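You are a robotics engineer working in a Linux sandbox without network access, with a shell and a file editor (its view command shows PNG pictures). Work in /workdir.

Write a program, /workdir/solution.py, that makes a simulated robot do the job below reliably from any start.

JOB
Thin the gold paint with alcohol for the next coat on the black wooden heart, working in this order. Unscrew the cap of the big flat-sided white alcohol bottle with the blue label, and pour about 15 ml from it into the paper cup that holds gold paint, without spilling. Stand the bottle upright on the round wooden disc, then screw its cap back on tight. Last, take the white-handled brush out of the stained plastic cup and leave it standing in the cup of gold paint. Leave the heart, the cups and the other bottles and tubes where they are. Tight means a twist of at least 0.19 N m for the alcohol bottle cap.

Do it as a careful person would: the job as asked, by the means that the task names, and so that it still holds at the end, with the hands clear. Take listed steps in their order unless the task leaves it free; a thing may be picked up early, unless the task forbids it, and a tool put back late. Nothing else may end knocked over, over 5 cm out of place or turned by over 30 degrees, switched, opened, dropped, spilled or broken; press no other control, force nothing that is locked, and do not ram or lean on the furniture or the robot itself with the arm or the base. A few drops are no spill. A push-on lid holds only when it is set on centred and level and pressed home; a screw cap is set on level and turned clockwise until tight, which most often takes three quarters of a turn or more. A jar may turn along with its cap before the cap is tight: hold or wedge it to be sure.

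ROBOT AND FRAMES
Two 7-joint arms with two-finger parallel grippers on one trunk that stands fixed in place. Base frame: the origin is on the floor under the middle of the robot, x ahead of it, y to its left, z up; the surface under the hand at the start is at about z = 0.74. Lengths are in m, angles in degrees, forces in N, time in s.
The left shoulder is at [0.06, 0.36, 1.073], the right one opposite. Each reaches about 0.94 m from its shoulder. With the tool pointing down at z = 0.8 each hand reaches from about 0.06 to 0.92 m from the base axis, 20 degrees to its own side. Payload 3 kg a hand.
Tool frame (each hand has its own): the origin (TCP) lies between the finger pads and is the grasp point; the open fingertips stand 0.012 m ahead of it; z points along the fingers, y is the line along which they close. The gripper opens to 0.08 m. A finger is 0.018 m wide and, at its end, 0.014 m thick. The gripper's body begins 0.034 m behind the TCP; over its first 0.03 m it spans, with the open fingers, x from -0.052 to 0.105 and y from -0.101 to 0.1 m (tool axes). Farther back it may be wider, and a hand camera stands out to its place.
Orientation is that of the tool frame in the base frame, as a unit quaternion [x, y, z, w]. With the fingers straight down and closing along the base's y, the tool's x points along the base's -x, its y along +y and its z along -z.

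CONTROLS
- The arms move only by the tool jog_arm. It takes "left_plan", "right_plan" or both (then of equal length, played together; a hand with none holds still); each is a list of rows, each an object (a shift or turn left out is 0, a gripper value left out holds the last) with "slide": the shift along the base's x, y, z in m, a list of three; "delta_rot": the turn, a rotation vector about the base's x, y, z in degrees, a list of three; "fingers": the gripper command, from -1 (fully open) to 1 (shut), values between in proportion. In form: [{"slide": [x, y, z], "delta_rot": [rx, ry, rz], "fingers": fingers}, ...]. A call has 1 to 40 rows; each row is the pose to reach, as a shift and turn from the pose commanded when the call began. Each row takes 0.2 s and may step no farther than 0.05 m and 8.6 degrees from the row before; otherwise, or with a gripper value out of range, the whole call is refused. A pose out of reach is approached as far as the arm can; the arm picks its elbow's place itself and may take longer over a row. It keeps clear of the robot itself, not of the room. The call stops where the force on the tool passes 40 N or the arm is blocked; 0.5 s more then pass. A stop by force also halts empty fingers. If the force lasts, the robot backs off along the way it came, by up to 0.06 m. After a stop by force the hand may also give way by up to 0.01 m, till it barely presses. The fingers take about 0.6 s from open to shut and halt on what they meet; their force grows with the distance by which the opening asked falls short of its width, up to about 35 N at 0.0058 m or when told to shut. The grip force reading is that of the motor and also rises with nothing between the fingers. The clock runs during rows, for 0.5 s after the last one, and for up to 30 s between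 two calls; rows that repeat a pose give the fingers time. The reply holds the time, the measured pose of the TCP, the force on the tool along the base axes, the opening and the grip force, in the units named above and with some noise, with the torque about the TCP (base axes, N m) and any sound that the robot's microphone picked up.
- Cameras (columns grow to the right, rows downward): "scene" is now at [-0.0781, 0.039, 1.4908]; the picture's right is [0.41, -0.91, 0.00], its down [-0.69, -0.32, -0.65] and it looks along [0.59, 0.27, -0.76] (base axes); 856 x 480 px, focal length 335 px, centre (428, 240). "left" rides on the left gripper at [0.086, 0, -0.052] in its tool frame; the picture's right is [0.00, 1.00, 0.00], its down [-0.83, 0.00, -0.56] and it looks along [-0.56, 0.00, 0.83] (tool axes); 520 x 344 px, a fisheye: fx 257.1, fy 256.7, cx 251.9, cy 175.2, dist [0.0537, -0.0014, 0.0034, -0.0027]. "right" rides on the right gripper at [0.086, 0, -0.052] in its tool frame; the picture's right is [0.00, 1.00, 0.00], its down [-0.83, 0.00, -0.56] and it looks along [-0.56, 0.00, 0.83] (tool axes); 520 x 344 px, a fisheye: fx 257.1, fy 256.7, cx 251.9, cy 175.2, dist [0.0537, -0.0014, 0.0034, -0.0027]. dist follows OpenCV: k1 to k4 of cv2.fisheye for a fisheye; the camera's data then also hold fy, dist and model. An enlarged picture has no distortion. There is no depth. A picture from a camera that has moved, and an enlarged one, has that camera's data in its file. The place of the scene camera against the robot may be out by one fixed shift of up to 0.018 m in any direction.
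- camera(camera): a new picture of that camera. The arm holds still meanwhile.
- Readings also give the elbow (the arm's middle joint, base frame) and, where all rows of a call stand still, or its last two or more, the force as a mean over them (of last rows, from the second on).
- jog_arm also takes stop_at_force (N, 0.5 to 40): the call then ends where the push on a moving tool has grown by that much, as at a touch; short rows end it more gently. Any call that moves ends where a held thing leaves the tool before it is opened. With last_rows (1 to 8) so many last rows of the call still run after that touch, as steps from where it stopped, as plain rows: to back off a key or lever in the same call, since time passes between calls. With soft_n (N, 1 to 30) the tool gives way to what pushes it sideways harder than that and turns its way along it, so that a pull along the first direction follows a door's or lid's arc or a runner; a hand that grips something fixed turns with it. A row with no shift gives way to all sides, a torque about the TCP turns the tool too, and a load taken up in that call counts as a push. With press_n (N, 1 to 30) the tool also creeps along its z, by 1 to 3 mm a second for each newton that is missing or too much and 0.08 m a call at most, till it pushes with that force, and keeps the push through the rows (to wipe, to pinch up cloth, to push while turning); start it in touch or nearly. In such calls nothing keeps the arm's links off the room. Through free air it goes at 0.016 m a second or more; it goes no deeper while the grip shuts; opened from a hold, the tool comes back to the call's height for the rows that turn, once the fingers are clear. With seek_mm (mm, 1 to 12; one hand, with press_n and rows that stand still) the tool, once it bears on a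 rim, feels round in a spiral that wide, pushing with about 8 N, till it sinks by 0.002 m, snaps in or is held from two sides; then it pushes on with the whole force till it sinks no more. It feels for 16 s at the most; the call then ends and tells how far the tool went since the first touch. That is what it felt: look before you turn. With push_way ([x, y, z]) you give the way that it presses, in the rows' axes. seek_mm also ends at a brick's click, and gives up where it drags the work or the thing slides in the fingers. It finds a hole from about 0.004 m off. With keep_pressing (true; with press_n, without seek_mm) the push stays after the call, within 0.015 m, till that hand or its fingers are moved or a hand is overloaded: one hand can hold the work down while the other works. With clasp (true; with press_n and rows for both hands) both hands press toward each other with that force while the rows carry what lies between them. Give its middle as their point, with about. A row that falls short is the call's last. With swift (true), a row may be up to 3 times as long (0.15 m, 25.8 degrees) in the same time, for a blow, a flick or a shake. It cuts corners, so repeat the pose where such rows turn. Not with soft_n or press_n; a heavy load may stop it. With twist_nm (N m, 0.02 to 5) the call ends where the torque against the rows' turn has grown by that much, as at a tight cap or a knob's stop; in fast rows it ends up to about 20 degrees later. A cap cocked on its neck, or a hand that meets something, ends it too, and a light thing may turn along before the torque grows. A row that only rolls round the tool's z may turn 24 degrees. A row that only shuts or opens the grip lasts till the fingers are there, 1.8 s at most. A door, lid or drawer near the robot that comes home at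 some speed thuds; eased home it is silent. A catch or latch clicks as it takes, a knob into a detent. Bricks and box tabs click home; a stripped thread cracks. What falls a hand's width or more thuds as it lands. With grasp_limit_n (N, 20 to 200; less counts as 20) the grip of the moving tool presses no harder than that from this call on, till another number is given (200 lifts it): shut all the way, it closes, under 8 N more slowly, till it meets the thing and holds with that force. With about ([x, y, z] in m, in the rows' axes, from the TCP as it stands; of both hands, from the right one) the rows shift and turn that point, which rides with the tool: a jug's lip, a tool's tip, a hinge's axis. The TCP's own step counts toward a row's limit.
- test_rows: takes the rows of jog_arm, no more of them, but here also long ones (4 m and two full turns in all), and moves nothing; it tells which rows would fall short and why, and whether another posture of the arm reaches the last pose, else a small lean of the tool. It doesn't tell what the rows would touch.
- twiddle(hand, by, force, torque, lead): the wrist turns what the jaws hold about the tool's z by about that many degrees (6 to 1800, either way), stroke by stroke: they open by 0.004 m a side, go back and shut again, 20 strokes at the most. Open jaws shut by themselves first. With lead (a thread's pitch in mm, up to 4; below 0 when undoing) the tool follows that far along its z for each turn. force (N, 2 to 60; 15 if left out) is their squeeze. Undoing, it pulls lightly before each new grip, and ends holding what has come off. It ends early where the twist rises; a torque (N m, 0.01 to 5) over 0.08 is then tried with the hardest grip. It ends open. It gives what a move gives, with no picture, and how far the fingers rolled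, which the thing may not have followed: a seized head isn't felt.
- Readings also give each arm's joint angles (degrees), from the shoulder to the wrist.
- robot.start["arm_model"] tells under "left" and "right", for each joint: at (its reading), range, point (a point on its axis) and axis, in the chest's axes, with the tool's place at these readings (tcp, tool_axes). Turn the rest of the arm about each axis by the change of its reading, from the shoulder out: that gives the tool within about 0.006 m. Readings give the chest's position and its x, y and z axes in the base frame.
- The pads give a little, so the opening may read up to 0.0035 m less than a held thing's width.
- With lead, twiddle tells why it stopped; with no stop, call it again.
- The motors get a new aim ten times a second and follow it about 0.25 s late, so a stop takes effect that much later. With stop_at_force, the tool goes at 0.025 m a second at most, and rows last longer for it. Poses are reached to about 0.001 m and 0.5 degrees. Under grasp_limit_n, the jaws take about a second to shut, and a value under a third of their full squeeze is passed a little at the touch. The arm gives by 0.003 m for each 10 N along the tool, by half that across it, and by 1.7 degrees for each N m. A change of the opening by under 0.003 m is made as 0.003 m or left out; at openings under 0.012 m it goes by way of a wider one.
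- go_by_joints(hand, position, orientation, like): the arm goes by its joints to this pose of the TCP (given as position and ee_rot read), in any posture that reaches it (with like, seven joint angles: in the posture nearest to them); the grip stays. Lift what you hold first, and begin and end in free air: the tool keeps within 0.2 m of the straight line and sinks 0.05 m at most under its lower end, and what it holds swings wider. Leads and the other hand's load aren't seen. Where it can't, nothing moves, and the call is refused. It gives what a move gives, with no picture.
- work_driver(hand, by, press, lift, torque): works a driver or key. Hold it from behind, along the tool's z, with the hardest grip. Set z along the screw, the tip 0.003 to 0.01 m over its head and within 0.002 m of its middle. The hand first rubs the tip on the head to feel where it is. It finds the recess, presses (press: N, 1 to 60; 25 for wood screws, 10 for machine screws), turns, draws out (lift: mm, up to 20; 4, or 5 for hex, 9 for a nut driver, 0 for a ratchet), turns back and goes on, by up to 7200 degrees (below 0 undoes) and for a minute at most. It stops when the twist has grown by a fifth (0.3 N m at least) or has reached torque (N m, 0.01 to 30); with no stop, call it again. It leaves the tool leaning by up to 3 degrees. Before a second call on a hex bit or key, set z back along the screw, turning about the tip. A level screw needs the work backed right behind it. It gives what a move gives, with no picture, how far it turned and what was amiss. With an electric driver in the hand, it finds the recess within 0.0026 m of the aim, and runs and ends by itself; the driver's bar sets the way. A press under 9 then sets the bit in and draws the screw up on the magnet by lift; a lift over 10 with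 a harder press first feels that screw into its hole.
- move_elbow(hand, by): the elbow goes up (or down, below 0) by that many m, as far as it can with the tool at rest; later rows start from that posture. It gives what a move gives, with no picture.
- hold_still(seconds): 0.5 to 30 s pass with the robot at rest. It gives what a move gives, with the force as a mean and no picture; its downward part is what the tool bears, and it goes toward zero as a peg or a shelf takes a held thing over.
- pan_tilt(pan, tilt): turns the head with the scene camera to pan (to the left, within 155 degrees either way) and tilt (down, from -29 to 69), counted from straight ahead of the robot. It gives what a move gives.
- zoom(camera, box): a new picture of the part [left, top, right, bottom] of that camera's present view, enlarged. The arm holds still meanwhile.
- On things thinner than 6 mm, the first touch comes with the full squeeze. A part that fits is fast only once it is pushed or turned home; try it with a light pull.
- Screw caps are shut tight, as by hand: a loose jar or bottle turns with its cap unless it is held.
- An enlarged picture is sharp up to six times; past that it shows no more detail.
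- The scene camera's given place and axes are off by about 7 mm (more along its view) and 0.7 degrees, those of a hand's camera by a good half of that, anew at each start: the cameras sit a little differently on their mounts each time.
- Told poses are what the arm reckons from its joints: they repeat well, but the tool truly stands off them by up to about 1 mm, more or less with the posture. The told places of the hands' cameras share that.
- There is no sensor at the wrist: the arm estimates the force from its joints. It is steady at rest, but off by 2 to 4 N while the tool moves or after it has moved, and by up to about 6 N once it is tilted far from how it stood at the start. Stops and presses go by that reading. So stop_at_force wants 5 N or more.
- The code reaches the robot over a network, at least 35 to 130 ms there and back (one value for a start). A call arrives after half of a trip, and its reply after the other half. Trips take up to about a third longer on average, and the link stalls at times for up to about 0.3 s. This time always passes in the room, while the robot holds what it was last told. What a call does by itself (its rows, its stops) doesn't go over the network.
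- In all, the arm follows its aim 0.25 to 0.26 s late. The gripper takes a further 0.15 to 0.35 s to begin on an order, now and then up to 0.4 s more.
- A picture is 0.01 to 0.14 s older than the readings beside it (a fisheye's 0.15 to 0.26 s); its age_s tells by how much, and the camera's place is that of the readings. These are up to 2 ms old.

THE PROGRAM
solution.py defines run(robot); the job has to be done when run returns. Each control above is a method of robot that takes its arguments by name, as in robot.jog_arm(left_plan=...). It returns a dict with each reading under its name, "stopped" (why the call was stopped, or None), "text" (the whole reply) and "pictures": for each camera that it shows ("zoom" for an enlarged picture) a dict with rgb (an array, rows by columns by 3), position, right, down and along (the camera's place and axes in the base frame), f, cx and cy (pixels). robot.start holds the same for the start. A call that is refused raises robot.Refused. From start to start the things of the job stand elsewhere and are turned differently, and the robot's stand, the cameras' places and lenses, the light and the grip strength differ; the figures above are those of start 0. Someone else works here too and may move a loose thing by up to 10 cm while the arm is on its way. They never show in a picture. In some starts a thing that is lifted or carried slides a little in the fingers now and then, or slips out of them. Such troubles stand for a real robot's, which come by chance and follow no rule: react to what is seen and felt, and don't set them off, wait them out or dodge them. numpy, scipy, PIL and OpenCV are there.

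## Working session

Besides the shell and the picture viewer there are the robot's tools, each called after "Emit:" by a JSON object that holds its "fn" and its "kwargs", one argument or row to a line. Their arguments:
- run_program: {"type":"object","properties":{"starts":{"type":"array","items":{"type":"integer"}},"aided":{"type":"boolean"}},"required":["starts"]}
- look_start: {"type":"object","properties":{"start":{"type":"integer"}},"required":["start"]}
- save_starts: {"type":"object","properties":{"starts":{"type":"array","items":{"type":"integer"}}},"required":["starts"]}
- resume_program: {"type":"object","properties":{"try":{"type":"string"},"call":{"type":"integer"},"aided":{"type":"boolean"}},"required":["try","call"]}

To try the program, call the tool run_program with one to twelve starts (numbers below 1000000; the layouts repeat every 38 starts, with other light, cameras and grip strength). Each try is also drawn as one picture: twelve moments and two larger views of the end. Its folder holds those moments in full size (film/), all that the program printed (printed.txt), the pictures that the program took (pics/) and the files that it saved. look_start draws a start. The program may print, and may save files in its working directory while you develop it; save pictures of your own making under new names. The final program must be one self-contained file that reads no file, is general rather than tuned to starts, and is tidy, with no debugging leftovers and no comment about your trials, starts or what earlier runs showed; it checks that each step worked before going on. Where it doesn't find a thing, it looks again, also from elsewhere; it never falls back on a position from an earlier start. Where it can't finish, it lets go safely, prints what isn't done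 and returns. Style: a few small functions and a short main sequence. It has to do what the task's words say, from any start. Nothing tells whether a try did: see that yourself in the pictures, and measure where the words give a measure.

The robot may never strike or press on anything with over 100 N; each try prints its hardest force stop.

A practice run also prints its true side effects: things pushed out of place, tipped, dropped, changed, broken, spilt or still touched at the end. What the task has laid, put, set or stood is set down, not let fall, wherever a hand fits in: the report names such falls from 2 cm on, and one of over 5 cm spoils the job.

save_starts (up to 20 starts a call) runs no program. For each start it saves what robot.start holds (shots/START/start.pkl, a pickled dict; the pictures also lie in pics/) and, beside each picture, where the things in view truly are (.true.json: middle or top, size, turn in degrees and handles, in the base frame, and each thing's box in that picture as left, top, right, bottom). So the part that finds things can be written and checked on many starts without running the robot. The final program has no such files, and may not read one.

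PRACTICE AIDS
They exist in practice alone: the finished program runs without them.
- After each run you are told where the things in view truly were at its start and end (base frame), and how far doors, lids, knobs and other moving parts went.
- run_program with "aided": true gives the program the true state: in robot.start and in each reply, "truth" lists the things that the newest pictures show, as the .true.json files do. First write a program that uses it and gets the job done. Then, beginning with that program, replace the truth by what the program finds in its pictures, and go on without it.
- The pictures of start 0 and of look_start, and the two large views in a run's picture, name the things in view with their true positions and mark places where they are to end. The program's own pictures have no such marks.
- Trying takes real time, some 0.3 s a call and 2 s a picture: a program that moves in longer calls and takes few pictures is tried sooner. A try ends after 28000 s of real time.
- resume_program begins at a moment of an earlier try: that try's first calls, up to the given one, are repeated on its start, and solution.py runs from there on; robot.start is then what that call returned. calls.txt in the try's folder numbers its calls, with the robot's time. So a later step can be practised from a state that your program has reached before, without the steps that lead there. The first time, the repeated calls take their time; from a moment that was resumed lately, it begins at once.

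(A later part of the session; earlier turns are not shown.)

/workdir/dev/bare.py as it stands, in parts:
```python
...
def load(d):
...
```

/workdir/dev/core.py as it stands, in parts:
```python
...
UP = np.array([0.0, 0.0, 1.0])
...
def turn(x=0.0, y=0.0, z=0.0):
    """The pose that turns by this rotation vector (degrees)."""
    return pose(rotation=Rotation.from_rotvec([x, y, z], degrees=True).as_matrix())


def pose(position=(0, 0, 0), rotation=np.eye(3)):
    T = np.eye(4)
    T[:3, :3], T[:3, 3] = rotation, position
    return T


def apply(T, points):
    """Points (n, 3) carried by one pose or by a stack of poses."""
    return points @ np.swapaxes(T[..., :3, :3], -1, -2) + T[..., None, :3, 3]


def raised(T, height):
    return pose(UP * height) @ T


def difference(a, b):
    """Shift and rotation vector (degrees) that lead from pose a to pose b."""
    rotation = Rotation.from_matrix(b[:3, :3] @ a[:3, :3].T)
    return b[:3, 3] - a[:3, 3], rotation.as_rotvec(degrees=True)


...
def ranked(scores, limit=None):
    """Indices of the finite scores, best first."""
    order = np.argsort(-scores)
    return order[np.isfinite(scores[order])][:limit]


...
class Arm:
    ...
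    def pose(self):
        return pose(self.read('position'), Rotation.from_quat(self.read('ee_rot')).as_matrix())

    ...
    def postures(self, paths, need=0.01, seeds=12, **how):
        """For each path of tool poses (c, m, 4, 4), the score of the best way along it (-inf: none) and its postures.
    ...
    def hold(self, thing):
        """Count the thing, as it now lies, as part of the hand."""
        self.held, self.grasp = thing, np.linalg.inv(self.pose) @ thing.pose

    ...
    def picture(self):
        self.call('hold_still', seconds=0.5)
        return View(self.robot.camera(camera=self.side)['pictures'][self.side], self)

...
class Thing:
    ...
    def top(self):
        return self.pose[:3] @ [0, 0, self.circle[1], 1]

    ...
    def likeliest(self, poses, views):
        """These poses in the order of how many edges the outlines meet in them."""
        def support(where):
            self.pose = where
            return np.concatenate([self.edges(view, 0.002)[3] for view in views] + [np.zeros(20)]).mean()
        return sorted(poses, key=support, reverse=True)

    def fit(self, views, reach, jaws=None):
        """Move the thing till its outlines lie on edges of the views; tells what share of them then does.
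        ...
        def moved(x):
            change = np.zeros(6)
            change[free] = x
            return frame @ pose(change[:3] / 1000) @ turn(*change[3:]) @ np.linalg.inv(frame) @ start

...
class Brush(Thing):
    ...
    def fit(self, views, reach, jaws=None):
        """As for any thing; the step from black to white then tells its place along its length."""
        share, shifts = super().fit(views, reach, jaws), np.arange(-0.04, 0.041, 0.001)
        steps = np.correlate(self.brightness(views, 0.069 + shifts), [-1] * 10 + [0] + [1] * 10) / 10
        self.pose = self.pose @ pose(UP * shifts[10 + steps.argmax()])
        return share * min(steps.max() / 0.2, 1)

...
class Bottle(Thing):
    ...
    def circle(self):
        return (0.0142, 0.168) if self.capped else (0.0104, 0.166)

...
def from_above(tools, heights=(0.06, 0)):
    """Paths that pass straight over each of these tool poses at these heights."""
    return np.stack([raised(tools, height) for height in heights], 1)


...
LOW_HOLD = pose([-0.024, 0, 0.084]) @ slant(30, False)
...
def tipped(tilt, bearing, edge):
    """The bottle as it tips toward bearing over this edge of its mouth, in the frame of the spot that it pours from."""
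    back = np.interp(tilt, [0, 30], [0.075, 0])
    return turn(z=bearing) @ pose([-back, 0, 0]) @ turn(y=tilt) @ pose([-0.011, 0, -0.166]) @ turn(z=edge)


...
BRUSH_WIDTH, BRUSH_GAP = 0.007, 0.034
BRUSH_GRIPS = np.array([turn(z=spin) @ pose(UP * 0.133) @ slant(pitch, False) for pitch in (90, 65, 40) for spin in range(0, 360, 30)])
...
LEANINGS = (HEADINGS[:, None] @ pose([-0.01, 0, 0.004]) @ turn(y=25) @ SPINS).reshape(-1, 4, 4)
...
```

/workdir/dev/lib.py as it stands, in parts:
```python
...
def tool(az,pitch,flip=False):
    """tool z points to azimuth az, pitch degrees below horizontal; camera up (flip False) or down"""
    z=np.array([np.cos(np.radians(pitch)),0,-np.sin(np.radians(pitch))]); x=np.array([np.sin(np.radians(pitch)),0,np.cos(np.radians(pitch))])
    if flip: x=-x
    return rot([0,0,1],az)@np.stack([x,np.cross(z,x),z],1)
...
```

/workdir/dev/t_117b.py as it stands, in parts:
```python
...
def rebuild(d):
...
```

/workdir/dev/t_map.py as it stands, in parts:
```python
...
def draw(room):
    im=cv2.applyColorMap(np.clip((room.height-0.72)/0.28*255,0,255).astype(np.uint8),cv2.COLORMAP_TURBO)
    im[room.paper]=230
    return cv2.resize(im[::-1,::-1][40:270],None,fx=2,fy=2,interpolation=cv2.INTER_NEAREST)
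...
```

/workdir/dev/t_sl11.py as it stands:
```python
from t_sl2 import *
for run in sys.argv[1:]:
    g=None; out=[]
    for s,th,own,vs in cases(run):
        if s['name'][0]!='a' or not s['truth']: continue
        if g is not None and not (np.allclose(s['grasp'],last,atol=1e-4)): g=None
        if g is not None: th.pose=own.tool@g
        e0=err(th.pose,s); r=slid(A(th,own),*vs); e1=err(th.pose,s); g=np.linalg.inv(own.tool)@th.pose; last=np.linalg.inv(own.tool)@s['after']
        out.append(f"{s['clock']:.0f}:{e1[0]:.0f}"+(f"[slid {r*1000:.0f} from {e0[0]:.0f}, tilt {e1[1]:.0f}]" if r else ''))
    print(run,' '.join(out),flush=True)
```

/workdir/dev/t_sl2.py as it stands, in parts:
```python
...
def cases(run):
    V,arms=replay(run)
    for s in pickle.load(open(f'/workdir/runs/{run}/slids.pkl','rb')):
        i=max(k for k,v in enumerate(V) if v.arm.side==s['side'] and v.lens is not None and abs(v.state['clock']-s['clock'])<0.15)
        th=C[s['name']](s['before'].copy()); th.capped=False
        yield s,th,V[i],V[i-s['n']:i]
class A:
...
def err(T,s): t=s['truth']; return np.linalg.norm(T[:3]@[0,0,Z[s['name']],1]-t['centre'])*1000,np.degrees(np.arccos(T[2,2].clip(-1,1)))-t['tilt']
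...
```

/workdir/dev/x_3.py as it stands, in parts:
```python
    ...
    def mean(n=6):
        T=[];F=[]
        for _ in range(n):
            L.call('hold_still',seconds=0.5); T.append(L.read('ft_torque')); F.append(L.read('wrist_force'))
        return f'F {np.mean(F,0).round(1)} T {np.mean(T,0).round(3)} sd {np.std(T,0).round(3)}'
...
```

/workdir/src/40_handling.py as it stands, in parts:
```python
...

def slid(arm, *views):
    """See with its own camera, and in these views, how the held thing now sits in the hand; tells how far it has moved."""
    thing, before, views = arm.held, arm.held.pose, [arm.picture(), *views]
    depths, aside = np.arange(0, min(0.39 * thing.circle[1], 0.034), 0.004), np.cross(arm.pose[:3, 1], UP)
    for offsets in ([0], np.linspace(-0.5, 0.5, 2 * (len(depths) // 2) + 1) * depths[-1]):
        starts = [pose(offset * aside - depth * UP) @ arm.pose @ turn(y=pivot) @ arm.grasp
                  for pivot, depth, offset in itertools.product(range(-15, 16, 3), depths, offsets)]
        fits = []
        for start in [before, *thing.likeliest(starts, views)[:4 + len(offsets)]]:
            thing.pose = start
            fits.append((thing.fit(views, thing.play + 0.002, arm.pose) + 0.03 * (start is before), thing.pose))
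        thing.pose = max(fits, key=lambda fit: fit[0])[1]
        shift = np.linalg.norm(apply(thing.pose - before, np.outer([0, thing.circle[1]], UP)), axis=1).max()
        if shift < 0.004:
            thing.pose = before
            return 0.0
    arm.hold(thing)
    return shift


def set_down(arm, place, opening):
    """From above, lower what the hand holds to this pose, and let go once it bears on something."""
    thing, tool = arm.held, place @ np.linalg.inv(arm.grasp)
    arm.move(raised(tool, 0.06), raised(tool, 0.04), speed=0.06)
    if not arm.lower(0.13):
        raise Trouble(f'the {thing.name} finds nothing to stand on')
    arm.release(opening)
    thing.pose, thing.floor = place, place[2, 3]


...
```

View /tmp/m.png

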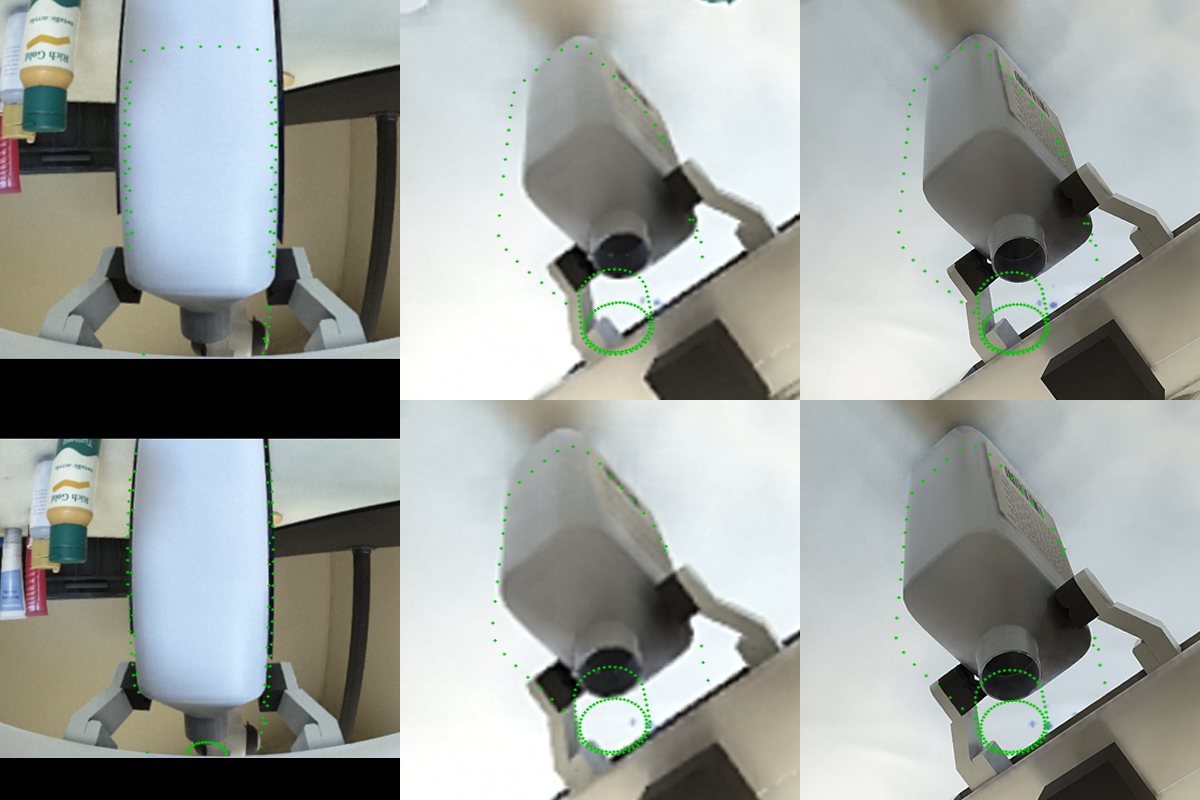

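```bash
cd /workdir; cat > /tmp/e3.py <<'EOF'
import sys; sys.path.insert(0,'/tmp'); from sub import *
cut('40_handling.py','def slid(arm','def set_down(', '''def slid(arm, *views):
    """See with its own camera, and in these views, how the held thing now sits in the hand; tells how far it has moved.

    It is sought straight down; if it has moved at all, then also aside, as it may have slid while it was tipped."""
    thing, before, views, fits = arm.held, arm.held.pose, [arm.picture(), *views], []
    far, aside = np.arange(0, 0.39 * thing.circle[1], 0.004), np.cross(arm.pose[:3, 1], UP)
    near = far[:len(far) // 2 + 1]
    for depths, offsets in ((far, [0]), (near, near - near.mean())):
        starts = [pose(offset * aside - depth * UP) @ arm.pose @ turn(y=pivot) @ arm.grasp
                  for pivot, depth, offset in itertools.product(range(-15, 16, 3), depths, offsets)]
        for start in [before, *thing.likeliest(starts, views)[:4 + len(offsets)]]:
            thing.pose = start
            fits.append((thing.fit(views, thing.play + 0.002, arm.pose) + 0.03 * (start is before), thing.pose))
        thing.pose = max(fits, key=lambda fit: fit[0])[1]
        shift = np.linalg.norm(apply(thing.pose - before, np.outer([0, thing.circle[1]], UP)), axis=1).max()
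        if shift < 0.004:
            thing.pose = before
            return 0.0
    arm.hold(thing)
    return shift


''')
EOF
python3 /tmp/e3.py; dev/build.sh; cd dev; cat > t_149d.py <<'EOF'
from bare import *
from t_sl2 import A
view,arms,sides=load('046_start149')
own=view(486,0.05); tool=own.tool; others=[view(483),view(484)]
b=Bottle(tool@np.linalg.inv(LOW_HOLD)); b.capped=False; before=b.pose
print(slid(A(b,own),*others),((b.place-before[:3,3])*1000).round(),difference(before,b.pose)[1].round())
EOF
cat > t_sl12.py <<'EOF'
from t_sl2 import *
for run in sys.argv[1:]:
    out=[]
    for s,th,own,vs in cases(run):
        if s['name'][0]=='a' or not s['truth']: continue
        e0=err(th.pose,s); ea=err(s['after'],s); r=slid(A(th,own),*vs); e1=err(th.pose,s)
        out.append(f"{s['name']}:{e0[0]:.0f}>{e1[0]:.0f}(was {ea[0]:.0f})"+(f"[slid {r*1000:.0f} tilt {e1[1]:.0f}]" if r else ''))
    print(run,' '.join(out),flush=True)
EOF
(/tmp/py t_149d.py; timeout 100 /tmp/py t_sl11.py 026_start43 036_start62 ) > /tmp/o1.txt 2>&1 &
timeout 130 /tmp/py t_sl12.py 045_start75 040_start67 040_start66 040_start57 036_start63 036_start62 036_start59 036_start58 035_start54 035_start53 035_start52 035_start48 035_start45 > /tmp/o2.txt 2>&1; wait; cat /tmp/o1.txt /tmp/o2.txt; grep -n "slid(" ../src/*.py
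```

```text
2075 solution.py
0.016343046716221072 [-2.  7. -7.] [-3. -1. -0.]
026_start43 292:3[slid 52 from 53, tilt 2]
036_start62 544:1 584:1[slid 12 from 7, tilt 1] 618:0 626:1 638:1 649:1 661:1 672:1 683:1 694:0 706:1 717:1 728:0[slid 7 from 2, tilt -0] 739:1 750:0[slid 6 from 2, tilt -0] 761:1 773:1 784:1 795:1 854:0
045_start75 cap:1>1(was 1)
040_start67 cap:1>1(was 1)
040_start66 
040_start57 cap:1>1(was 1) brush:2>2(was 3)
036_start63 cap:0>0(was 0) brush:1>1(was 1)
036_start62 cap:0>0(was 0) brush:1>1(was 1)
036_start59 cap:1>1(was 1) brush:1>2(was 3)[slid 4 tilt 0]
036_start58 cap:1>1(was 1) brush:2>2(was 2)[slid 4 tilt -0]
035_start54 cap:1>1(was 1) brush:1>1(was 1)
035_start53 cap:1>1(was 1) brush:1>1(was 1)
035_start52 cap:1>1(was 1) brush:1>1(was 2)
035_start48 cap:2>3(was 3)[slid 4 tilt 4] cap:1>1(was 1) brush:1>1(was 1)
035_start45 cap:1>1(was 1) brush:1>1(was 1)
../src/40_handling.py:122:def slid(arm, *views):
../src/55_carry.py:14:    shift = slid(arm, *views)
../src/55_carry.py:65:    slid(arm, *arm.other.look(bottle))
../src/70_close.py:41:    if slid(arm, arm.look(cap)[1]):
../src/80_brush.py:16:    slid(arm, *arm.other.look(brush))
```

Emit:
{"fn": "run_program", "kwargs": {
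  "starts": [155,187,114,122]
}}

```text
start 155: the program ran to its end; ended at 1243 s after 790 calls; force stops 0; side effects: none; picture: runs/047_start155/film.png
truly, at the start (base frame, m): alcohol bottle middle [0.308, -0.517, 0.823], turned 111.0 degrees; gold paint cup middle [0.736, -0.527, 0.768], turned 74.0 degrees; round blank middle [0.912, -0.22, 0.743], turned -67.0 degrees; art brush middle [0.478, -0.433, 0.814], turned -1.0 degrees; painted heart middle [0.553, -0.043, 0.795], turned 90.0 degrees; portion cup middle [0.486, 0.022, 0.766], turned -37.0 degrees; portion cup middle [0.606, -0.129, 0.766], turned -19.0 degrees; gold paint flip lid middle [0.768, -0.146, 0.836], turned to -0.0 degrees (shut 0.0, open 150.0); portion cup middle [0.495, -0.138, 0.766], turned -28.0 degrees; gold paint cap middle [0.768, -0.146, 0.824], turned 180.0 degrees; pearl paint flip lid middle [0.743, -0.202, 0.836], turned to -0.0 degrees (shut 0.0, open 150.0); pearl paint cap middle [0.743, -0.202, 0.824], turned 175.0 degrees; tote lid middle [0.37, -0.945, 0.886], turned 90.0 degrees; alcohol bottle cap middle [0.308, -0.517, 0.902], turned 111.0 degrees; gold paint bottle middle [0.768, -0.146, 0.784], turned 180.0 degrees; pearl paint bottle middle [0.743, -0.202, 0.784], turned 175.0 degrees
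truly, at the end (base frame, m): alcohol bottle middle [0.916, -0.218, 0.829], turned 167.0 degrees; gold paint cup middle [0.735, -0.536, 0.768], turned 79.0 degrees; round blank middle [0.915, -0.218, 0.743], turned -70.0 degrees; art brush middle [0.753, -0.513, 0.812], turned 29.0 degrees; medium bottle middle [0.345, 0.45, 0.822], turned 90.0 degrees; alcohol sprayer middle [0.335, 0.325, 0.852], turned 90.0 degrees; heat tool switch middle [0.475, 0.535, 0.799], turned to 9.0 degrees (shut 9.0, open -9.0)
truly, parts that move: gold paint flip lid turns from 0 (shut) to 150 (open) degrees: -0 at the start, -0 to -0 on the way, -0 at the end; pearl paint flip lid turns from 0 (shut) to 150 (open) degrees: -0 at the start, -0 to -0 on the way, -0 at the end; heat tool switch turns from 9 (shut) to -9 (open) degrees: 9 at the start, 9 to 9 on the way, 9 at the end; alcohol sprayer trigger turns from 0 (shut) to 20 (open) degrees: -0 at the start, -0 to -0 on the way, -0 at the end; medium pump slides from 0 (shut) to 13 (open) mm: -0 at the start, -0 to -0 on the way, -0 at the end; kitchen scale tare button slides from 0 (shut) to 2 (open) mm: -0 at the start, -0 to -0 on the way, -0 at the end; box lid turns from 0 (shut) to 170 (open) degrees: -0 at the start, -0 to -0 on the way, -0 at the end
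Poured: the cup shows 15.9 ml more.
Capped: it turns no farther after 456 degrees.
All steps are done.

start 187: the program ran to its end; ended at 1121 s after 727 calls; force stops 0; side effects: none; picture: runs/047_start187/film.png
truly, at the start (base frame, m): alcohol bottle middle [0.963, 0.322, 0.823], turned -95.0 degrees; gold paint cup middle [0.46, 0.395, 0.768], turned -20.0 degrees; round blank middle [0.247, 0.266, 0.743], turned -60.0 degrees; art brush middle [0.822, 0.433, 0.814], turned 179.0 degrees; gold paint flip lid middle [0.532, 0.146, 0.836], turned to -0.0 degrees (shut 0.0, open 150.0); gold paint cap middle [0.532, 0.146, 0.824], turned -1.0 degrees; pearl paint flip lid middle [0.557, 0.202, 0.836], turned to -0.0 degrees (shut 0.0, open 150.0); pearl paint cap middle [0.557, 0.202, 0.824], turned -5.0 degrees; gold paint bottle middle [0.532, 0.146, 0.784], turned -1.0 degrees; red paint tube middle [0.623, 0.46, 0.83], turned 173.0 degrees; pearl paint bottle middle [0.557, 0.202, 0.784], turned -5.0 degrees; texture paste tube middle [0.68, 0.489, 0.837], turned 169.0 degrees; red stir stick middle [0.577, 0.346, 0.791], turned -20.0 degrees; tube cap middle [0.623, 0.46, 0.751], turned 173.0 degrees; red paint cup middle [0.585, 0.361, 0.768], turned -6.0 degrees; portion cup middle [0.691, 0.001, 0.766], turned 157.0 degrees
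truly, at the end (base frame, m): alcohol bottle middle [0.249, 0.262, 0.829], turned 56.0 degrees; gold paint cup middle [0.459, 0.395, 0.768], turned -20.0 degrees; round blank middle [0.246, 0.272, 0.743], turned -67.0 degrees; art brush middle [0.483, 0.412, 0.813], turned -101.0 degrees
truly, parts that move: gold paint flip lid turns from 0 (shut) to 150 (open) degrees: -0 at the start, -0 to -0 on the way, -0 at the end; pearl paint flip lid turns from 0 (shut) to 150 (open) degrees: -0 at the start, -0 to -0 on the way, -0 at the end; alcohol sprayer trigger turns from 0 (shut) to 20 (open) degrees: -0 at the start, -0 to -0 on the way, -0 at the end; medium pump slides from 0 (shut) to 13 (open) mm: -0 at the start, -0 to -0 on the way, -0 at the end; heat tool switch turns from 9 (shut) to -9 (open) degrees: 9 at the start, 9 to 9 on the way, 9 at the end; kitchen scale tare button slides from 0 (shut) to 2 (open) mm: -0 at the start, -0 to -0 on the way, -0 at the end; box lid turns from 0 (shut) to 170 (open) degrees: -0 at the start, -0 to -0 on the way, -0 at the end
Poured: the cup shows 15.6 ml more.
Capped: it turns no farther after 488 degrees.
All steps are done.

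start 114: the program ran to its end; ended at 1127 s after 684 calls; force stops 0; side effects: none; picture: runs/047_start114/film.png
truly, at the start (base frame, m): alcohol bottle middle [0.819, 0.558, 0.823], turned -83.0 degrees; gold paint cup middle [0.539, 0.196, 0.768], turned -119.0 degrees; round blank middle [0.524, -0.097, 0.743], turned -38.0 degrees; art brush middle [0.77, 0.393, 0.814], turned -136.0 degrees; tote lid middle [0.304, 0.655, 0.886], turned -50.0 degrees; red stir stick middle [0.659, 0.158, 0.791], turned 25.0 degrees; red paint tube middle [0.611, 0.272, 0.83], turned -142.0 degrees; red paint cup middle [0.653, 0.175, 0.768], turned 39.0 degrees; storage tote middle [0.304, 0.655, 0.737], turned -50.0 degrees; pearl paint flip lid middle [0.746, 0.042, 0.836], turned to -0.0 degrees (shut 0.0, open 150.0); pearl paint cap middle [0.746, 0.043, 0.824], turned 40.0 degrees; gold paint flip lid middle [0.768, -0.015, 0.836], turned to -0.0 degrees (shut 0.0, open 150.0); texture paste tube middle [0.63, 0.332, 0.837], turned -146.0 degrees; tube cap middle [0.61, 0.272, 0.751], turned -142.0 degrees; gold paint cap middle [0.768, -0.015, 0.824], turned 45.0 degrees; pearl paint bottle middle [0.746, 0.043, 0.784], turned 40.0 degrees
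truly, at the end (base frame, m): alcohol bottle middle [0.524, -0.094, 0.829], turned 88.0 degrees; gold paint cup middle [0.539, 0.196, 0.768], turned -119.0 degrees; round blank middle [0.524, -0.096, 0.743], turned -38.0 degrees; art brush middle [0.77, 0.393, 0.814], turned -136.0 degrees; tote lid middle [0.304, 0.655, 0.886], turned -50.0 degrees
truly, parts that move: pearl paint flip lid turns from 0 (shut) to 150 (open) degrees: -0 at the start, -0 to -0 on the way, -0 at the end; gold paint flip lid turns from 0 (shut) to 150 (open) degrees: -0 at the start, -0 to -0 on the way, -0 at the end; box lid turns from 0 (shut) to 170 (open) degrees: -0 at the start, -0 to -0 on the way, -0 at the end
Poured: the cup shows 18.9 ml more.
Capped: it turns no farther after 446 degrees.
Trouble: the right arm finds no clear way.
Trouble: the right arm finds no clear way.
Trouble: the right arm finds no clear way.
Trouble: the right arm finds no clear way.
Trouble: the right arm finds no clear way.
Trouble: the right arm finds no clear way.
Not done: stand the brush in the gold paint

start 122: the program ran to its end; ended at 1066 s after 619 calls; force stops 0; side effects: none; picture: runs/047_start122/film.png
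truly, at the start (base frame, m): alcohol bottle middle [0.955, 0.423, 0.823], turned -8.0 degrees; gold paint cup middle [0.672, 0.002, 0.768], turned -7.0 degrees; round blank middle [0.361, 0.009, 0.743], turned -131.0 degrees; art brush middle [0.77, 0.393, 0.814], turned -136.0 degrees; texture paste tube middle [0.63, 0.332, 0.837], turned -146.0 degrees; red paint tube middle [0.611, 0.271, 0.83], turned -142.0 degrees; tube cap middle [0.63, 0.332, 0.754], turned -146.0 degrees; tube cap middle [0.611, 0.271, 0.751], turned -142.0 degrees; silver stir stick middle [0.727, 0.308, 0.791], turned 132.0 degrees; tote lid middle [0.304, 0.655, 0.886], turned -50.0 degrees; silver paint cup middle [0.714, 0.297, 0.768], turned 31.0 degrees; pearl paint flip lid middle [0.746, 0.042, 0.836], turned to -0.0 degrees (shut 0.0, open 150.0); red stir stick middle [0.659, 0.158, 0.791], turned 25.0 degrees; pearl paint cap middle [0.746, 0.042, 0.824], turned 40.0 degrees; red paint cup middle [0.653, 0.175, 0.768], turned 39.0 degrees; gold paint flip lid middle [0.768, -0.015, 0.836], turned to -0.0 degrees (shut 0.0, open 150.0)
truly, at the end (base frame, m): alcohol bottle middle [0.363, 0.011, 0.829], turned 148.0 degrees; gold paint cup middle [0.672, 0.002, 0.768], turned -7.0 degrees; round blank middle [0.362, 0.01, 0.743], turned -131.0 degrees; art brush middle [0.647, -0.013, 0.812], turned 108.0 degrees; tote lid middle [0.304, 0.655, 0.886], turned -50.0 degrees
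truly, parts that move: pearl paint flip lid turns from 0 (shut) to 150 (open) degrees: -0 at the start, -0 to -0 on the way, -0 at the end; gold paint flip lid turns from 0 (shut) to 150 (open) degrees: -0 at the start, -0 to -0 on the way, -0 at the end; box lid turns from 0 (shut) to 170 (open) degrees: -0 at the start, -0 to -0 on the way, -0 at the end
Poured: the cup shows 15.5 ml more.
Capped: it turns no farther after 453 degrees.
All steps are done.
```

```bash
cd /workdir; cat src/80_brush.py; sed -n 1,200p src/30_room.py; tail -n 60 runs/047_start114/calls.txt | awk '{printf "%s %s %s; ", $1,$2,$4}'; ls runs/047_start114/pics | tail -8
```

```text
# ---------------------------------------------------------------- the brush

BRUSH_WIDTH, BRUSH_GAP = 0.007, 0.034
BRUSH_GRIPS = np.array([turn(z=spin) @ pose(UP * 0.133) @ slant(pitch, False) for pitch in (90, 65, 40) for spin in range(0, 360, 30)])
HEADINGS, SPINS = standing(np.zeros(3), 30), standing(np.zeros(3), 60)
# Poses, in a cup's frame, in which the brush stands on the bottom, just short of leaning on the rim.
LEANINGS = (HEADINGS[:, None] @ pose([-0.01, 0, 0.004]) @ turn(y=25) @ SPINS).reshape(-1, 4, 4)


def stand_brush(arm, brush, cup):
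    """Stand the held brush in this cup, leaning on the rim."""
    cup.brush = None
    i = approach(arm, cup, from_above(LEANINGS @ np.linalg.inv(arm.grasp), (0.1, 0.03, 0)), True, opening=BRUSH_GAP, need=0.006)
    slid(arm, *arm.other.look(brush))
    tool = cup.pose @ LEANINGS[i] @ np.linalg.inv(arm.grasp)
    if arm.move(raised(tool, 0.09), speed=0.05) or arm.move(raised(tool, 0.015), speed=0.03):
        raise Trouble('the brush is stopped on its way into the cup')
    arm.lower(0.015)
    arm.release(BRUSH_GAP)
    cup.brush, cup.pose = brush, cup.pose @ HEADINGS[i // len(SPINS)]
    withdraw(arm)


def move_brush(arms, brush, tumbler, cup):
    """Take the brush out of the stained cup and stand it in the paint."""
    paths = np.stack([BRUSH_GRIPS @ pose(UP * -0.07), BRUSH_GRIPS], 1)
    paths = np.concatenate([paths, np.linalg.inv(tumbler.rest) @ raised(tumbler.rest @ paths[:, 1:], 0.1)], 1)
    arm, onward = best_carrier(arms, brush, BRUSH_GRIPS, paths, cup.pose @ LEANINGS, np.inf, BRUSH_GAP)
    if not cup.brush:
        arm.grip(BRUSH_GAP)
        i = approach(arm, tumbler, tumbler.rest @ paths, merits=onward, need=0.006, seeds=30, skip=[brush])
        arm.move(*brush.pose @ paths[i, :2], speed=0.05)
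        grasp(arm, brush, BRUSH_WIDTH)
        lift(arm, 0.1)
        stand_brush(arm, brush, cup)
    unmoved(cup, arm.other)
    arm.other.park()


# ---------------------------------------------------------------- the map of the room

def level_grid(centre, reach, height, step=0.002):
    a = np.arange(-reach, reach + step / 2, step)
    return np.stack(np.broadcast_arrays(centre[0] + a[:, None], centre[1] + a, height), -1)


def stereo(views, step=0.002):
    """Points on the edges that three nearby views show, found by sweeping a level plane."""
    eye, flats = views[0].eye, []
    grid = level_grid(eye, 0.62, TABLE, step)
    for view in views:
        flat = np.log(view.sample(view.colour, grid) + 12).mean(2)
        clear = cv2.erode(view.sample(view.clear, grid), np.ones((11, 11)))
        flats.append((blur(flat, 0.8) - blur(flat, 3), clear))
    first, seen = flats[0]
    energy, gains = blur(first * first, 2.2), np.arange(0.3, 2.5, 0.025)
    match = np.zeros((len(gains), *first.shape), np.float32)
    for (k, gain), (view, images) in itertools.product(enumerate(gains), zip(views[1:], flats[1:])):
        base = view.eye - eye
        scale = (view.eye[2] - TABLE) / (eye[2] - TABLE + base[2] * gain)
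        x, y = base[:2] * (1 - scale * gain) / step + (1 - scale) * (len(grid) - 1) / 2
        other, clear = (cv2.warpAffine(image, np.array([[scale, 0, y], [0, scale, x]]), first.shape,
                                       flags=cv2.INTER_LINEAR | cv2.WARP_INVERSE_MAP) for image in images)
        match[k] += clear * blur(first * other, 2.2) / np.sqrt(energy * blur(other * other, 2.2) + 1e-12) / 2
    best = (match == match.max(0)).argmax(0).clip(1, len(gains) - 2)[None]
    a, b, c = (np.take_along_axis(match, best + k, 0)[0] for k in (-1, 0, 1))
    for k in range(-4, 5):
        np.put_along_axis(match, (best + k).clip(0, len(gains) - 1), -1, 0)
    gain = gains[best[0]] + 0.025 * ((c - a) / np.maximum(4 * b - 2 * a - 2 * c, 1e-6)).clip(-1, 1)
    good = (b > 0.85) & (1 - match.max(0) > 2.5 * (1 - b)) & (seen > 0.99)
    good &= (energy > 0.004 ** 2) & (first ** 2 > 0.5 * energy)
    return eye + (grid - eye)[good] / gain[good][:, None]


def sights(stations, points):
    """How many of the stations have each point (n, m, 3) in all their views."""
    return sum(np.min([view.sample(view.clear, points) for view in views], 0) for views in stations)


def agreed(stations):
    """The stereo points that another station found as well, or that no other one could see."""
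    clouds, kept = [stereo(views) for views in stations], []
    for i, cloud in enumerate(clouds):
        others = spatial.cKDTree(np.vstack(clouds[:i] + clouds[i + 1:]))
        shared = np.isfinite(others.query(cloud, [4], distance_upper_bound=0.012)[0][:, 0])
        rest = stations[:i] + stations[i + 1:]
        alone = np.concatenate([sights(rest, part[None])[0] for part in np.array_split(cloud, 9)]) < 0.5
        kept.append(cloud[shared | alone])
    return np.vstack(kept)


class Room:
    """Distance to what stands on and round the table: a height map, and shapes for the things of the job."""

    STEP = 0.006
    CELLS = level_grid([0.6, 0], 0.96, TABLE, STEP)
    UNSEEN = 1.0

    def __init__(self):
        self.things = []
        self.paper = np.zeros(self.CELLS.shape[:2], bool)
        self.set_height(np.full(self.paper.shape, self.UNSEEN))

    def index(self, points):
        return (points - self.CELLS[0, 0])[..., :3] / self.STEP

    def set_height(self, height):
        """Take this height map. Bare walls don't show in it, so the arms keep to the robot's width or near the job."""
        self.height = height
        levels = np.arange(TABLE, 1.15, self.STEP, dtype=np.float32)
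        across = self.STEP * np.array([cv2.distanceTransform(np.uint8(height <= max(level, TABLE + 0.014)), cv2.DIST_L2, 0) for level in levels])
        self.field = np.dstack([np.hypot(across[:k + 1], level - levels[:k + 1, None, None]).min(0) for k, level in enumerate(levels)])
        self.sides = {side: np.clip(max((sign * thing.place[1] + 0.7 for thing in self.things), default=0), 0.62, 0.85)
                      for side, sign in (('left', 1), ('right', -1))}

    def distance(self, points, skip=()):
        gap = ndimage.map_coordinates(self.field, np.moveaxis(self.index(points), -1, 0), order=1, mode='nearest')
        gap = np.minimum(gap, np.minimum(self.sides['left'] - points[..., 1], self.sides['right'] + points[..., 1]))
        for thing in self.things:
            if thing not in skip:
                gap = np.minimum(gap, thing.distance(points))
        return gap

    def bare(self, place):
        """Whether the table showed bare round this place, and nothing is known to stand there."""
        i, j = self.index(place)[:2].round().astype(int).clip(2, len(self.paper) - 3)
        gap = self.distance(place[None] + 0.012 * UP, [thing for thing in self.things if thing.lost])
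        return self.white[i - 2:i + 3, j - 2:j + 3].min() > 0.5 and gap[0] > 0.006

    def survey(self, stations):
        """Map what the stations show."""
        self.points = agreed(stations)
        seen = sum(views[0].sample(views[0].clear, self.CELLS) for views in stations)
        self.white = sum(views[0].sample(views[0].clear * views[0].papery(), self.CELLS) for views in stations)
        self.paper = (self.white > 0.6 * seen) & (seen > 1.5)
        self.known = (sights(stations, self.CELLS + 0.18 * UP) > 0.5) | ndimage.maximum_filter(self.paper, 21)
        self.erase(*self.things)

    def erase(self, *things):
        """Leave these things out of the height map, for their own shapes stand for them."""
        for thing in things:
            height = self.points[:, 2] - TABLE
            beneath = thing.distance(self.points - np.outer(height, UP))
            own = (beneath < np.where(height < 0.035, 0.02, 0.003)) | (thing.distance(self.points) < np.where(height > 0.09, 0.035, 0.012))
            self.points = self.points[~own]
            self.white[thing.distance(self.CELLS) < 0.02] = 1
        i, j = self.index(self.points).round().astype(int).clip(0, len(self.paper) - 1).T[:2]
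        top = np.zeros(self.paper.shape)
        np.maximum.at(top, (i, j), np.maximum(self.points[:, 2], TABLE))
        top[(self.white > 0.5) & (top == 0)] = TABLE
        nearest = ndimage.distance_transform_edt(top == 0, return_distances=False, return_indices=True)
        height = np.where(top > 0, top, ndimage.maximum_filter(top, 5)[tuple(nearest)])
        self.set_height(np.where(self.known, height, np.maximum(height, self.UNSEEN)))

    def spots(self, radius, arms, skip=(), count=90):
        """Some places on the bare table, near enough to these arms, with this much room round them."""
        places = self.CELLS[ndimage.distance_transform_edt(self.paper) * self.STEP > min(radius, 0.05)]
        for arm in arms:
            places = places[np.linalg.norm(places - arm.points[0], axis=1) < 0.94]
        return RNG.permutation(places[self.distance(places + 0.02 * UP, skip) > radius])[:count]
625 1035.5 jog_arm; 626 1036.7 jog_arm; 627 1039.0 jog_arm; 628 1040.7 jog_arm; 629 1045.8 jog_arm; 630 1047.0 jog_arm; 631 1049.2 jog_arm; 632 1051.0 jog_arm; 633 1055.3 jog_arm; 634 1056.4 jog_arm; 635 1058.6 jog_arm; 636 1060.4 jog_arm; 637 1061.5 jog_arm; 638 1062.8 jog_arm; 639 1063.7 jog_arm; 640 1065.4 jog_arm; 641 1067.0 jog_arm; 642 1068.7 jog_arm; 643 1069.5 jog_arm; 644 1071.2 jog_arm; 645 1072.4 jog_arm; 646 1074.3 jog_arm; 647 1075.7 go_by_joints; 648 1077.7 go_by_joints; 649 1079.6 go_by_joints; 650 1080.8 hold_still; 651 1080.9 camera; 652 1081.1 zoom; 653 1082.8 go_by_joints; 654 1084.9 go_by_joints; 655 1086.3 jog_arm; 656 1088.1 hold_still; 657 1089.3 jog_arm; 658 1091.0 hold_still; 659 1091.8 jog_arm; 660 1093.5 jog_arm; 661 1095.2 hold_still; 662 1096.5 jog_arm; 663 1098.1 hold_still; 664 1099.0 jog_arm; 665 1100.6 jog_arm; 666 1102.4 hold_still; 667 1103.6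 jog_arm; 668 1105.2 hold_still; 669 1106.1 jog_arm; 670 1107.7 jog_arm; 671 1109.4 hold_still; 672 1110.7 jog_arm; 673 1112.3 hold_still; 674 1113.2 jog_arm; 675 1114.8 jog_arm; 676 1116.5 hold_still; 677 1117.8 jog_arm; 678 1119.4 hold_still; 679 1120.2 jog_arm; 680 1121.8 jog_arm; 681 1123.5 hold_still; 682 1124.8 jog_arm; 683 1126.4 hold_still; 684 1127.3 jog_arm; 640_zoom.json
640_zoom.png
642_right.json
642_right.png
708_right.json
708_right.png
709_zoom.json
709_zoom.png
```

View /workdir/runs/047_start114/film.png

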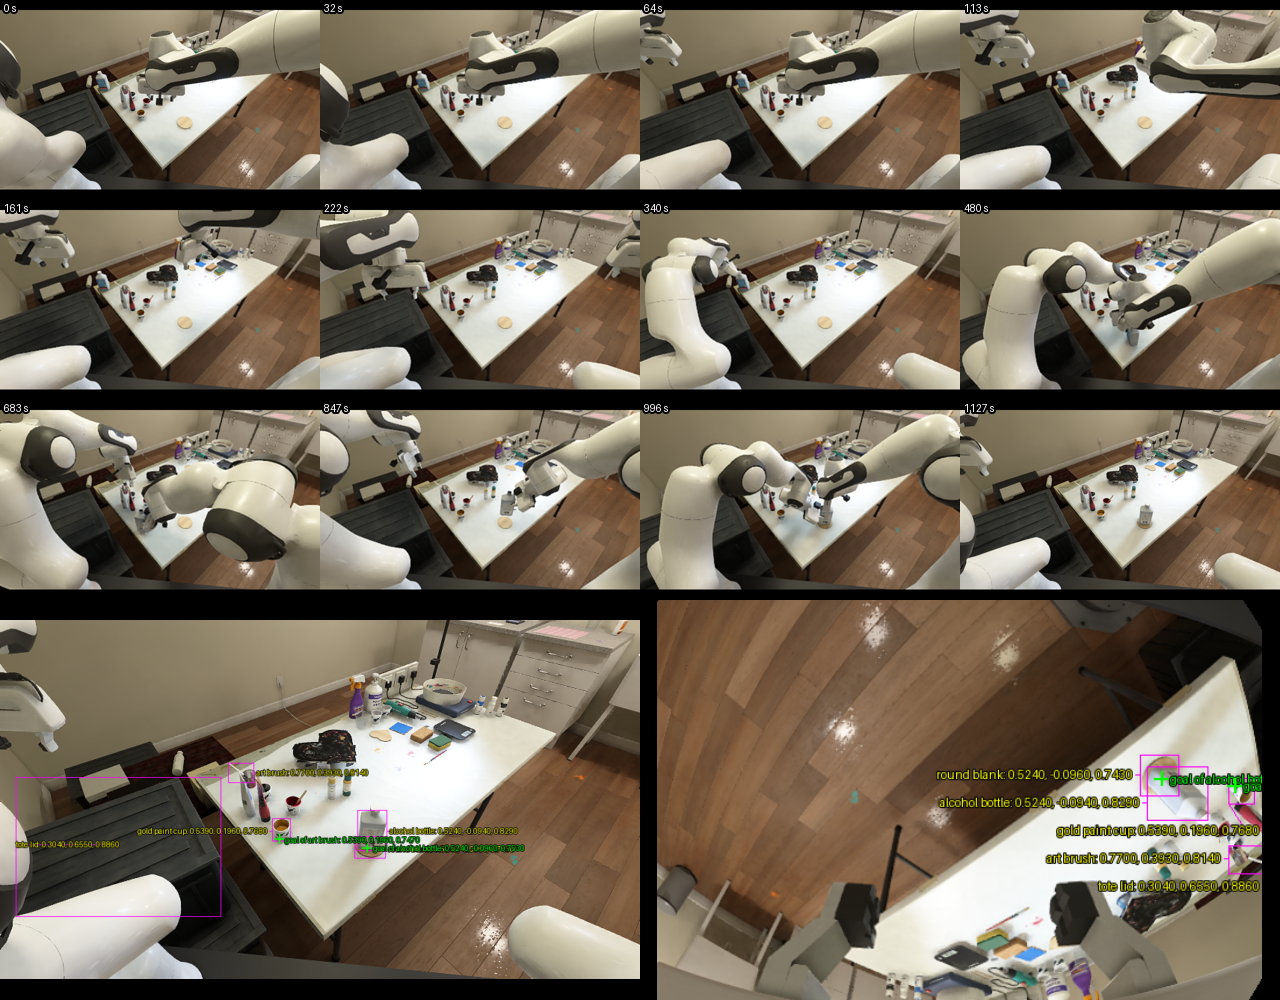

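```bash
cd /workdir/dev; cat > t_114.py <<'EOF'
from t_117b import *
arms,T=rebuild('047_start114'); bottle,cup,disc,brush,tumbler=[T[k] for k in('bottle','cup','disc','brush','tumbler')]
room=arms[0].room
bottle.pose=pose(disc.top)
im=draw(room); cv2.imwrite('/tmp/m.png',im)
print(brush.pose.round(3),tumbler.place,cup.place)
paths = np.stack([BRUSH_GRIPS @ pose(UP * -0.07), BRUSH_GRIPS], 1)
paths = np.concatenate([paths, np.linalg.inv(tumbler.rest) @ raised(tumbler.rest @ paths[:, 1:], 0.1)], 1)
for arm in arms[::-1]:
  for need in (0.007,0.003):
    sc=arm.postures(brush.pose@paths,need,20,skip=[brush],opening=BRUSH_GAP)[0]; print(arm.side,need,sc.round(1))
    if need==0.007:
      for i in ranked(sc,8):
        e=arm.postures(from_above(cup.pose@LEANINGS@BRUSH_GRIPS[i]),0.012,6,skip=[brush],opening=BRUSH_GAP)[0]; print('  ',i,np.isfinite(e).sum(),e.max())
P=room.points; near=P[(np.linalg.norm(P[:,:2]-brush.top[:2],axis=1)<0.12)&(P[:,2]>0.83)]
print(len(near)); 
import collections; print(collections.Counter(map(tuple,(near/0.02).round().astype(int)*2)).most_common(40))
EOF
time timeout 200 /tmp/py t_114.py | sed 's/np.int64//g'
```

```text
[[ 0.707 -0.612 -0.354  0.798]
 [ 0.707  0.612  0.354  0.365]
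 [ 0.    -0.5    0.866  0.745]
 [ 0.     0.     0.     1.   ]] [0.7884 0.3746 0.74  ] [0.539 0.195 0.74 ]
left 0.007 [-inf  1.5  1.5 -inf  1.1  1.2  0.9  1.5  1.5 -inf  1.5  1.5 -inf  0.3  0.6  0.5  1.2  1.4  1.4 -inf -inf -inf -inf -inf -inf -inf -inf  0.5 -inf -inf -inf
 -inf -inf -inf -inf -inf]
   11 27 1.5221431972234132
   10 39 1.5084377354136353
   1 30 1.5294941857999766
   8 37 1.5145239852278147
   2 37 1.5204420650839061
   7 28 1.5197151267399645
   18 32 1.5216584370093325
   17 35 1.520738784684278
left 0.003 [-inf  1.5  1.5  0.4  1.2  0.9  0.9  1.5  1.5  0.5  1.5  1.5 -inf  0.9  0.5  0.5  1.   1.4  1.4 -inf -inf -inf -inf -inf -inf -inf -inf  0.4 -inf -inf -inf
 -inf -inf -inf -inf -inf]
right 0.007 [-inf -inf -inf -inf -inf -inf -inf -inf -inf -inf -inf -inf -inf -inf -inf -inf -inf -inf -inf -inf -inf -inf -inf -inf -inf -inf -inf -inf -inf -inf -inf
 -inf -inf -inf -inf -inf]
right 0.003 [-inf -inf -inf -inf -inf -inf -inf -inf -inf -inf -inf -inf -inf -inf -inf -inf -inf -inf -inf -inf -inf -inf -inf -inf -inf -inf -inf -inf -inf -inf -inf
 -inf -inf -inf -inf -inf]
246
[(((66), (34), (90)), 88), (((66), (34), (88)), 24), (((66), (34), (92)), 24), (((76), (32), (84)), 23), (((66), (34), (86)), 18), (((64), (34), (90)), 16), (((66), (34), (84)), 10), (((66), (36), (92)), 7), (((64), (34), (92)), 6), (((64), (34), (86)), 6), (((64), (36), (90)), 6), (((66), (36), (90)), 6), (((64), (36), (92)), 4), (((64), (34), (84)), 3), (((76), (34), (84)), 3), (((64), (34), (88)), 2)]
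real	0m41.599s
user	0m45.701s
sys	0m3.712s
```

View /tmp/m.png

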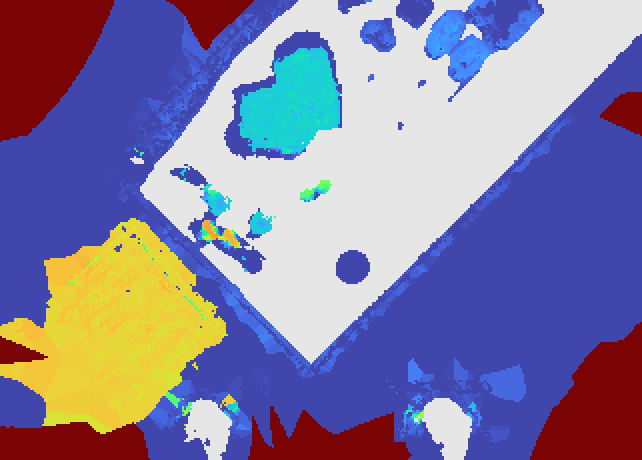

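```bash
cd /workdir; cat src/35_survey.py; sed -n '/^class Vessel/,/^class Cup/p' src/28_things.py; sed -n '/^class Bottle/,$p' src/28_things.py | tail -n +28; ls runs/047_start114/pics/*.png | xargs -n1 basename | sort -n | sed -n 55,110p | tr '\n' ' '
```

```text
# ---------------------------------------------------------------- finding the things

def station(arm):
    """Three pictures from places a little apart."""
    home, views = arm.pose, [arm.picture()]
    for shift in ([-0.05, 0, 0], [0, 0.05 * arm.sign * np.sign(0.36 - arm.sign * home[1, 3]), 0]):
        arm.move(pose(shift) @ home, speed=0.25)
        views.append(arm.picture())
    return views


def tour(arm, count=9):
    """Stations that between them show all that this arm reaches, each part several times."""
    cells = level_grid([0.64, arm.sign * 0.3], 0.44, TABLE + 0.17, 0.04).reshape(-1, 3)
    cells = cells[np.linalg.norm(cells - arm.points[0], axis=1) < 1.08]
    eyes = np.array([(x, arm.sign * y, 1.24) for x in (0.28, 0.46, 0.64, 0.8) for y in (0.1, 0.32, 0.54)])
    leans = np.vstack([np.zeros(3), ring(0.2, count=6)]) - 0.5 * UP
    tools = aimed(np.repeat(eyes, len(leans), 0), (eyes[:, None] + leans).reshape(-1, 3), range(0, 360, 45))
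    scores, postures = arm.postures(tools[:, None], need=0.02, seeds=4)
    probe = arm.picture()
    shown = probe.sample(cv2.erode(probe.clear, np.ones((41, 41))), apply(probe.tool @ np.linalg.inv(tools), cells))
    shown *= np.linalg.norm(cells - (tools @ CAMERA)[:, None, :3, 3], axis=2) < 0.5
    wanted, stations = np.ones(len(cells)), []
    for _ in range(count):
        gain = shown @ wanted
        i = arm.travel(0.15 * scores + gain / gain[np.isfinite(scores)].max(), postures)
        stations.append(station(arm))
        wanted *= 1 - 0.7 * shown[i]
        scores[np.abs(tools - tools[i]).max((1, 2)) < 0.4] -= 2
    return stations


def marks(thing, views, centre, reach, step=0.002):
    """Where the thing's level circle or oblong shows: places, strengths and the colours within."""
    radius, height, stretch = thing.circle[0], thing.circle[1] + thing.floor, np.array(thing.stretch)
    size = np.ceil((radius + np.hypot(*stretch)) / step + 3) * step
    grid = level_grid(centre, reach + size, height, step)
    total, oblique = np.zeros((*grid.shape[:2], 6), np.float32), 1.45 if len(views) > 2 else 3
    for view in views:
        weight = cv2.erode(view.sample(view.clear, grid), np.ones((5, 5)))
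        weight *= (np.linalg.norm(grid - view.eye, axis=2) < oblique * (view.eye[2] - height)) / (view.eye[2] - height)
        flat = view.shades(grid)
        gx, gy = (cv2.Sobel(np.log(flat + 0.1), cv2.CV_32F, *d, scale=1 / 8) for d in ((0, 1), (1, 0)))
        power = (gx * gx + gy * gy).sum(2) + 0.015 ** 2
        slopes = [(gx * gx - gy * gy).sum(2) / power, (2 * gx * gy).sum(2) / power]
        total += weight[..., None] * np.dstack([np.ones_like(power), *slopes, flat])
    patch, strength = level_grid([0, 0], size, 0, step), 0
    for yaw in range(0, 180, 5 if stretch.any() else 180):
        local = apply(turn(z=-yaw), patch)[..., :2]
        x, y = np.moveaxis(local - local.clip(-stretch, stretch), 2, 0)
        rim, angle = np.exp(-0.5 * ((np.hypot(x, y) - radius) / step * 1.5) ** 2), 2 * (np.arctan2(y, x) + np.radians(yaw))
        seen, a, b = (cv2.filter2D(total[..., i], -1, k * rim / rim.sum()) for i, k in enumerate((1, np.cos(angle), np.sin(angle))))
        strength = np.maximum(strength, (a + b) / (np.maximum(seen, 0) + 3))
    within = cv2.filter2D(total, -1, 1.0 * (np.linalg.norm(patch, axis=2) < 0.7 * (radius + stretch.min())))
    peaks = (strength == ndimage.maximum_filter(strength, 9)) & (strength > 0.15)
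    order = np.argsort(-strength[peaks])
    return grid[peaks][order], strength[peaks][order], (within[peaks][:, 3:] / (within[peaks][:, :1] + 1e-6) + 1e-6)[order]


def find(thing, views, centre, reach):
    """Place the thing where these views show it, within reach of centre; tells how well it fits there (0: nowhere)."""
    close = reach < 0.02
    spots = [(place, strength) for place, strength, colour in zip(*marks(thing, views, centre, reach))
             if np.linalg.norm((place - centre)[:2]) < reach
             and (close or thing.coloured(*colour) and (not thing.lost or views[0].arm.room.bare(place)))]
    results = []
    for place, strength in spots[:8]:
        if strength > 0.6 * spots[0][1]:
            shown = [view for view in views if view.sample(view.clear, place[None, None]) > 0.5]
            near = sorted(shown or views, key=lambda view: np.linalg.norm(view.eye - place))[:8]
            trial = copy.deepcopy(thing)
            share = trial.examine(near, place - UP * thing.circle[1])
            results.append((share * strength, share, near, place))
    _, share, near, place = max(results, key=lambda result: result[0], default=(0, 0, None, None))
    return thing.examine(near, place - UP * thing.circle[1]) if share > thing.least - 0.15 * close else 0


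def survey(arms, things):
    """Look the table over with both hand cameras; find the things and map the rest."""
    stations, missing = [], things
    for _ in range(2):
        fresh = []
        for arm in arms:
            arm.other.park()
            fresh += tour(arm)
        stations += fresh
        calibrate([views[0] for views in fresh], arms)
        views = [view for views in fresh for view in views[:2]]
        missing = [thing for thing in missing if not find(thing, views, np.array([0.62, 0, 0]), 0.64)]
        if not missing:
            return arms[0].room.survey(stations)
    raise Trouble(f'the {missing[0].name} is nowhere to be seen')
class Vessel(Thing):
    """A cup in which the brush may lean; its heading is then that of the brush."""
    rest = None          # the pose of the leaning brush
    brush = None

    def examine(self, views, place):
        share = super().examine(views, place)
        return min(share, self.brush.lean_in(self, views)) if self.brush else share


class Cup(Vessel):
298_left.png 301_left.png 305_left.png 308_left.png 311_left.png 322_left.png 323_zoom.png 347_right.png 348_zoom.png 353_right.png 354_zoom.png 358_right.png 359_zoom.png 452_left.png 453_zoom.png 459_left.png 460_zoom.png 462_right.png 478_left.png 479_zoom.png 481_left.png 482_zoom.png 484_right.png 486_left.png 487_zoom.png 489_zoom.png 491_right.png 494_zoom.png 495_zoom.png 497_right.png 500_zoom.png 501_zoom.png 504_right.png 507_zoom.png 508_zoom.png 510_right.png 513_zoom.png 514_zoom.png 516_right.png 519_zoom.png 520_zoom.png 522_right.png 526_zoom.png 527_zoom.png 529_right.png 532_zoom.png 533_zoom.png 535_right.png 538_zoom.png 539_zoom.png 541_right.png 544_zoom.png 545_zoom.png 548_right.png 551_zoom.png 552_zoom.png 
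```

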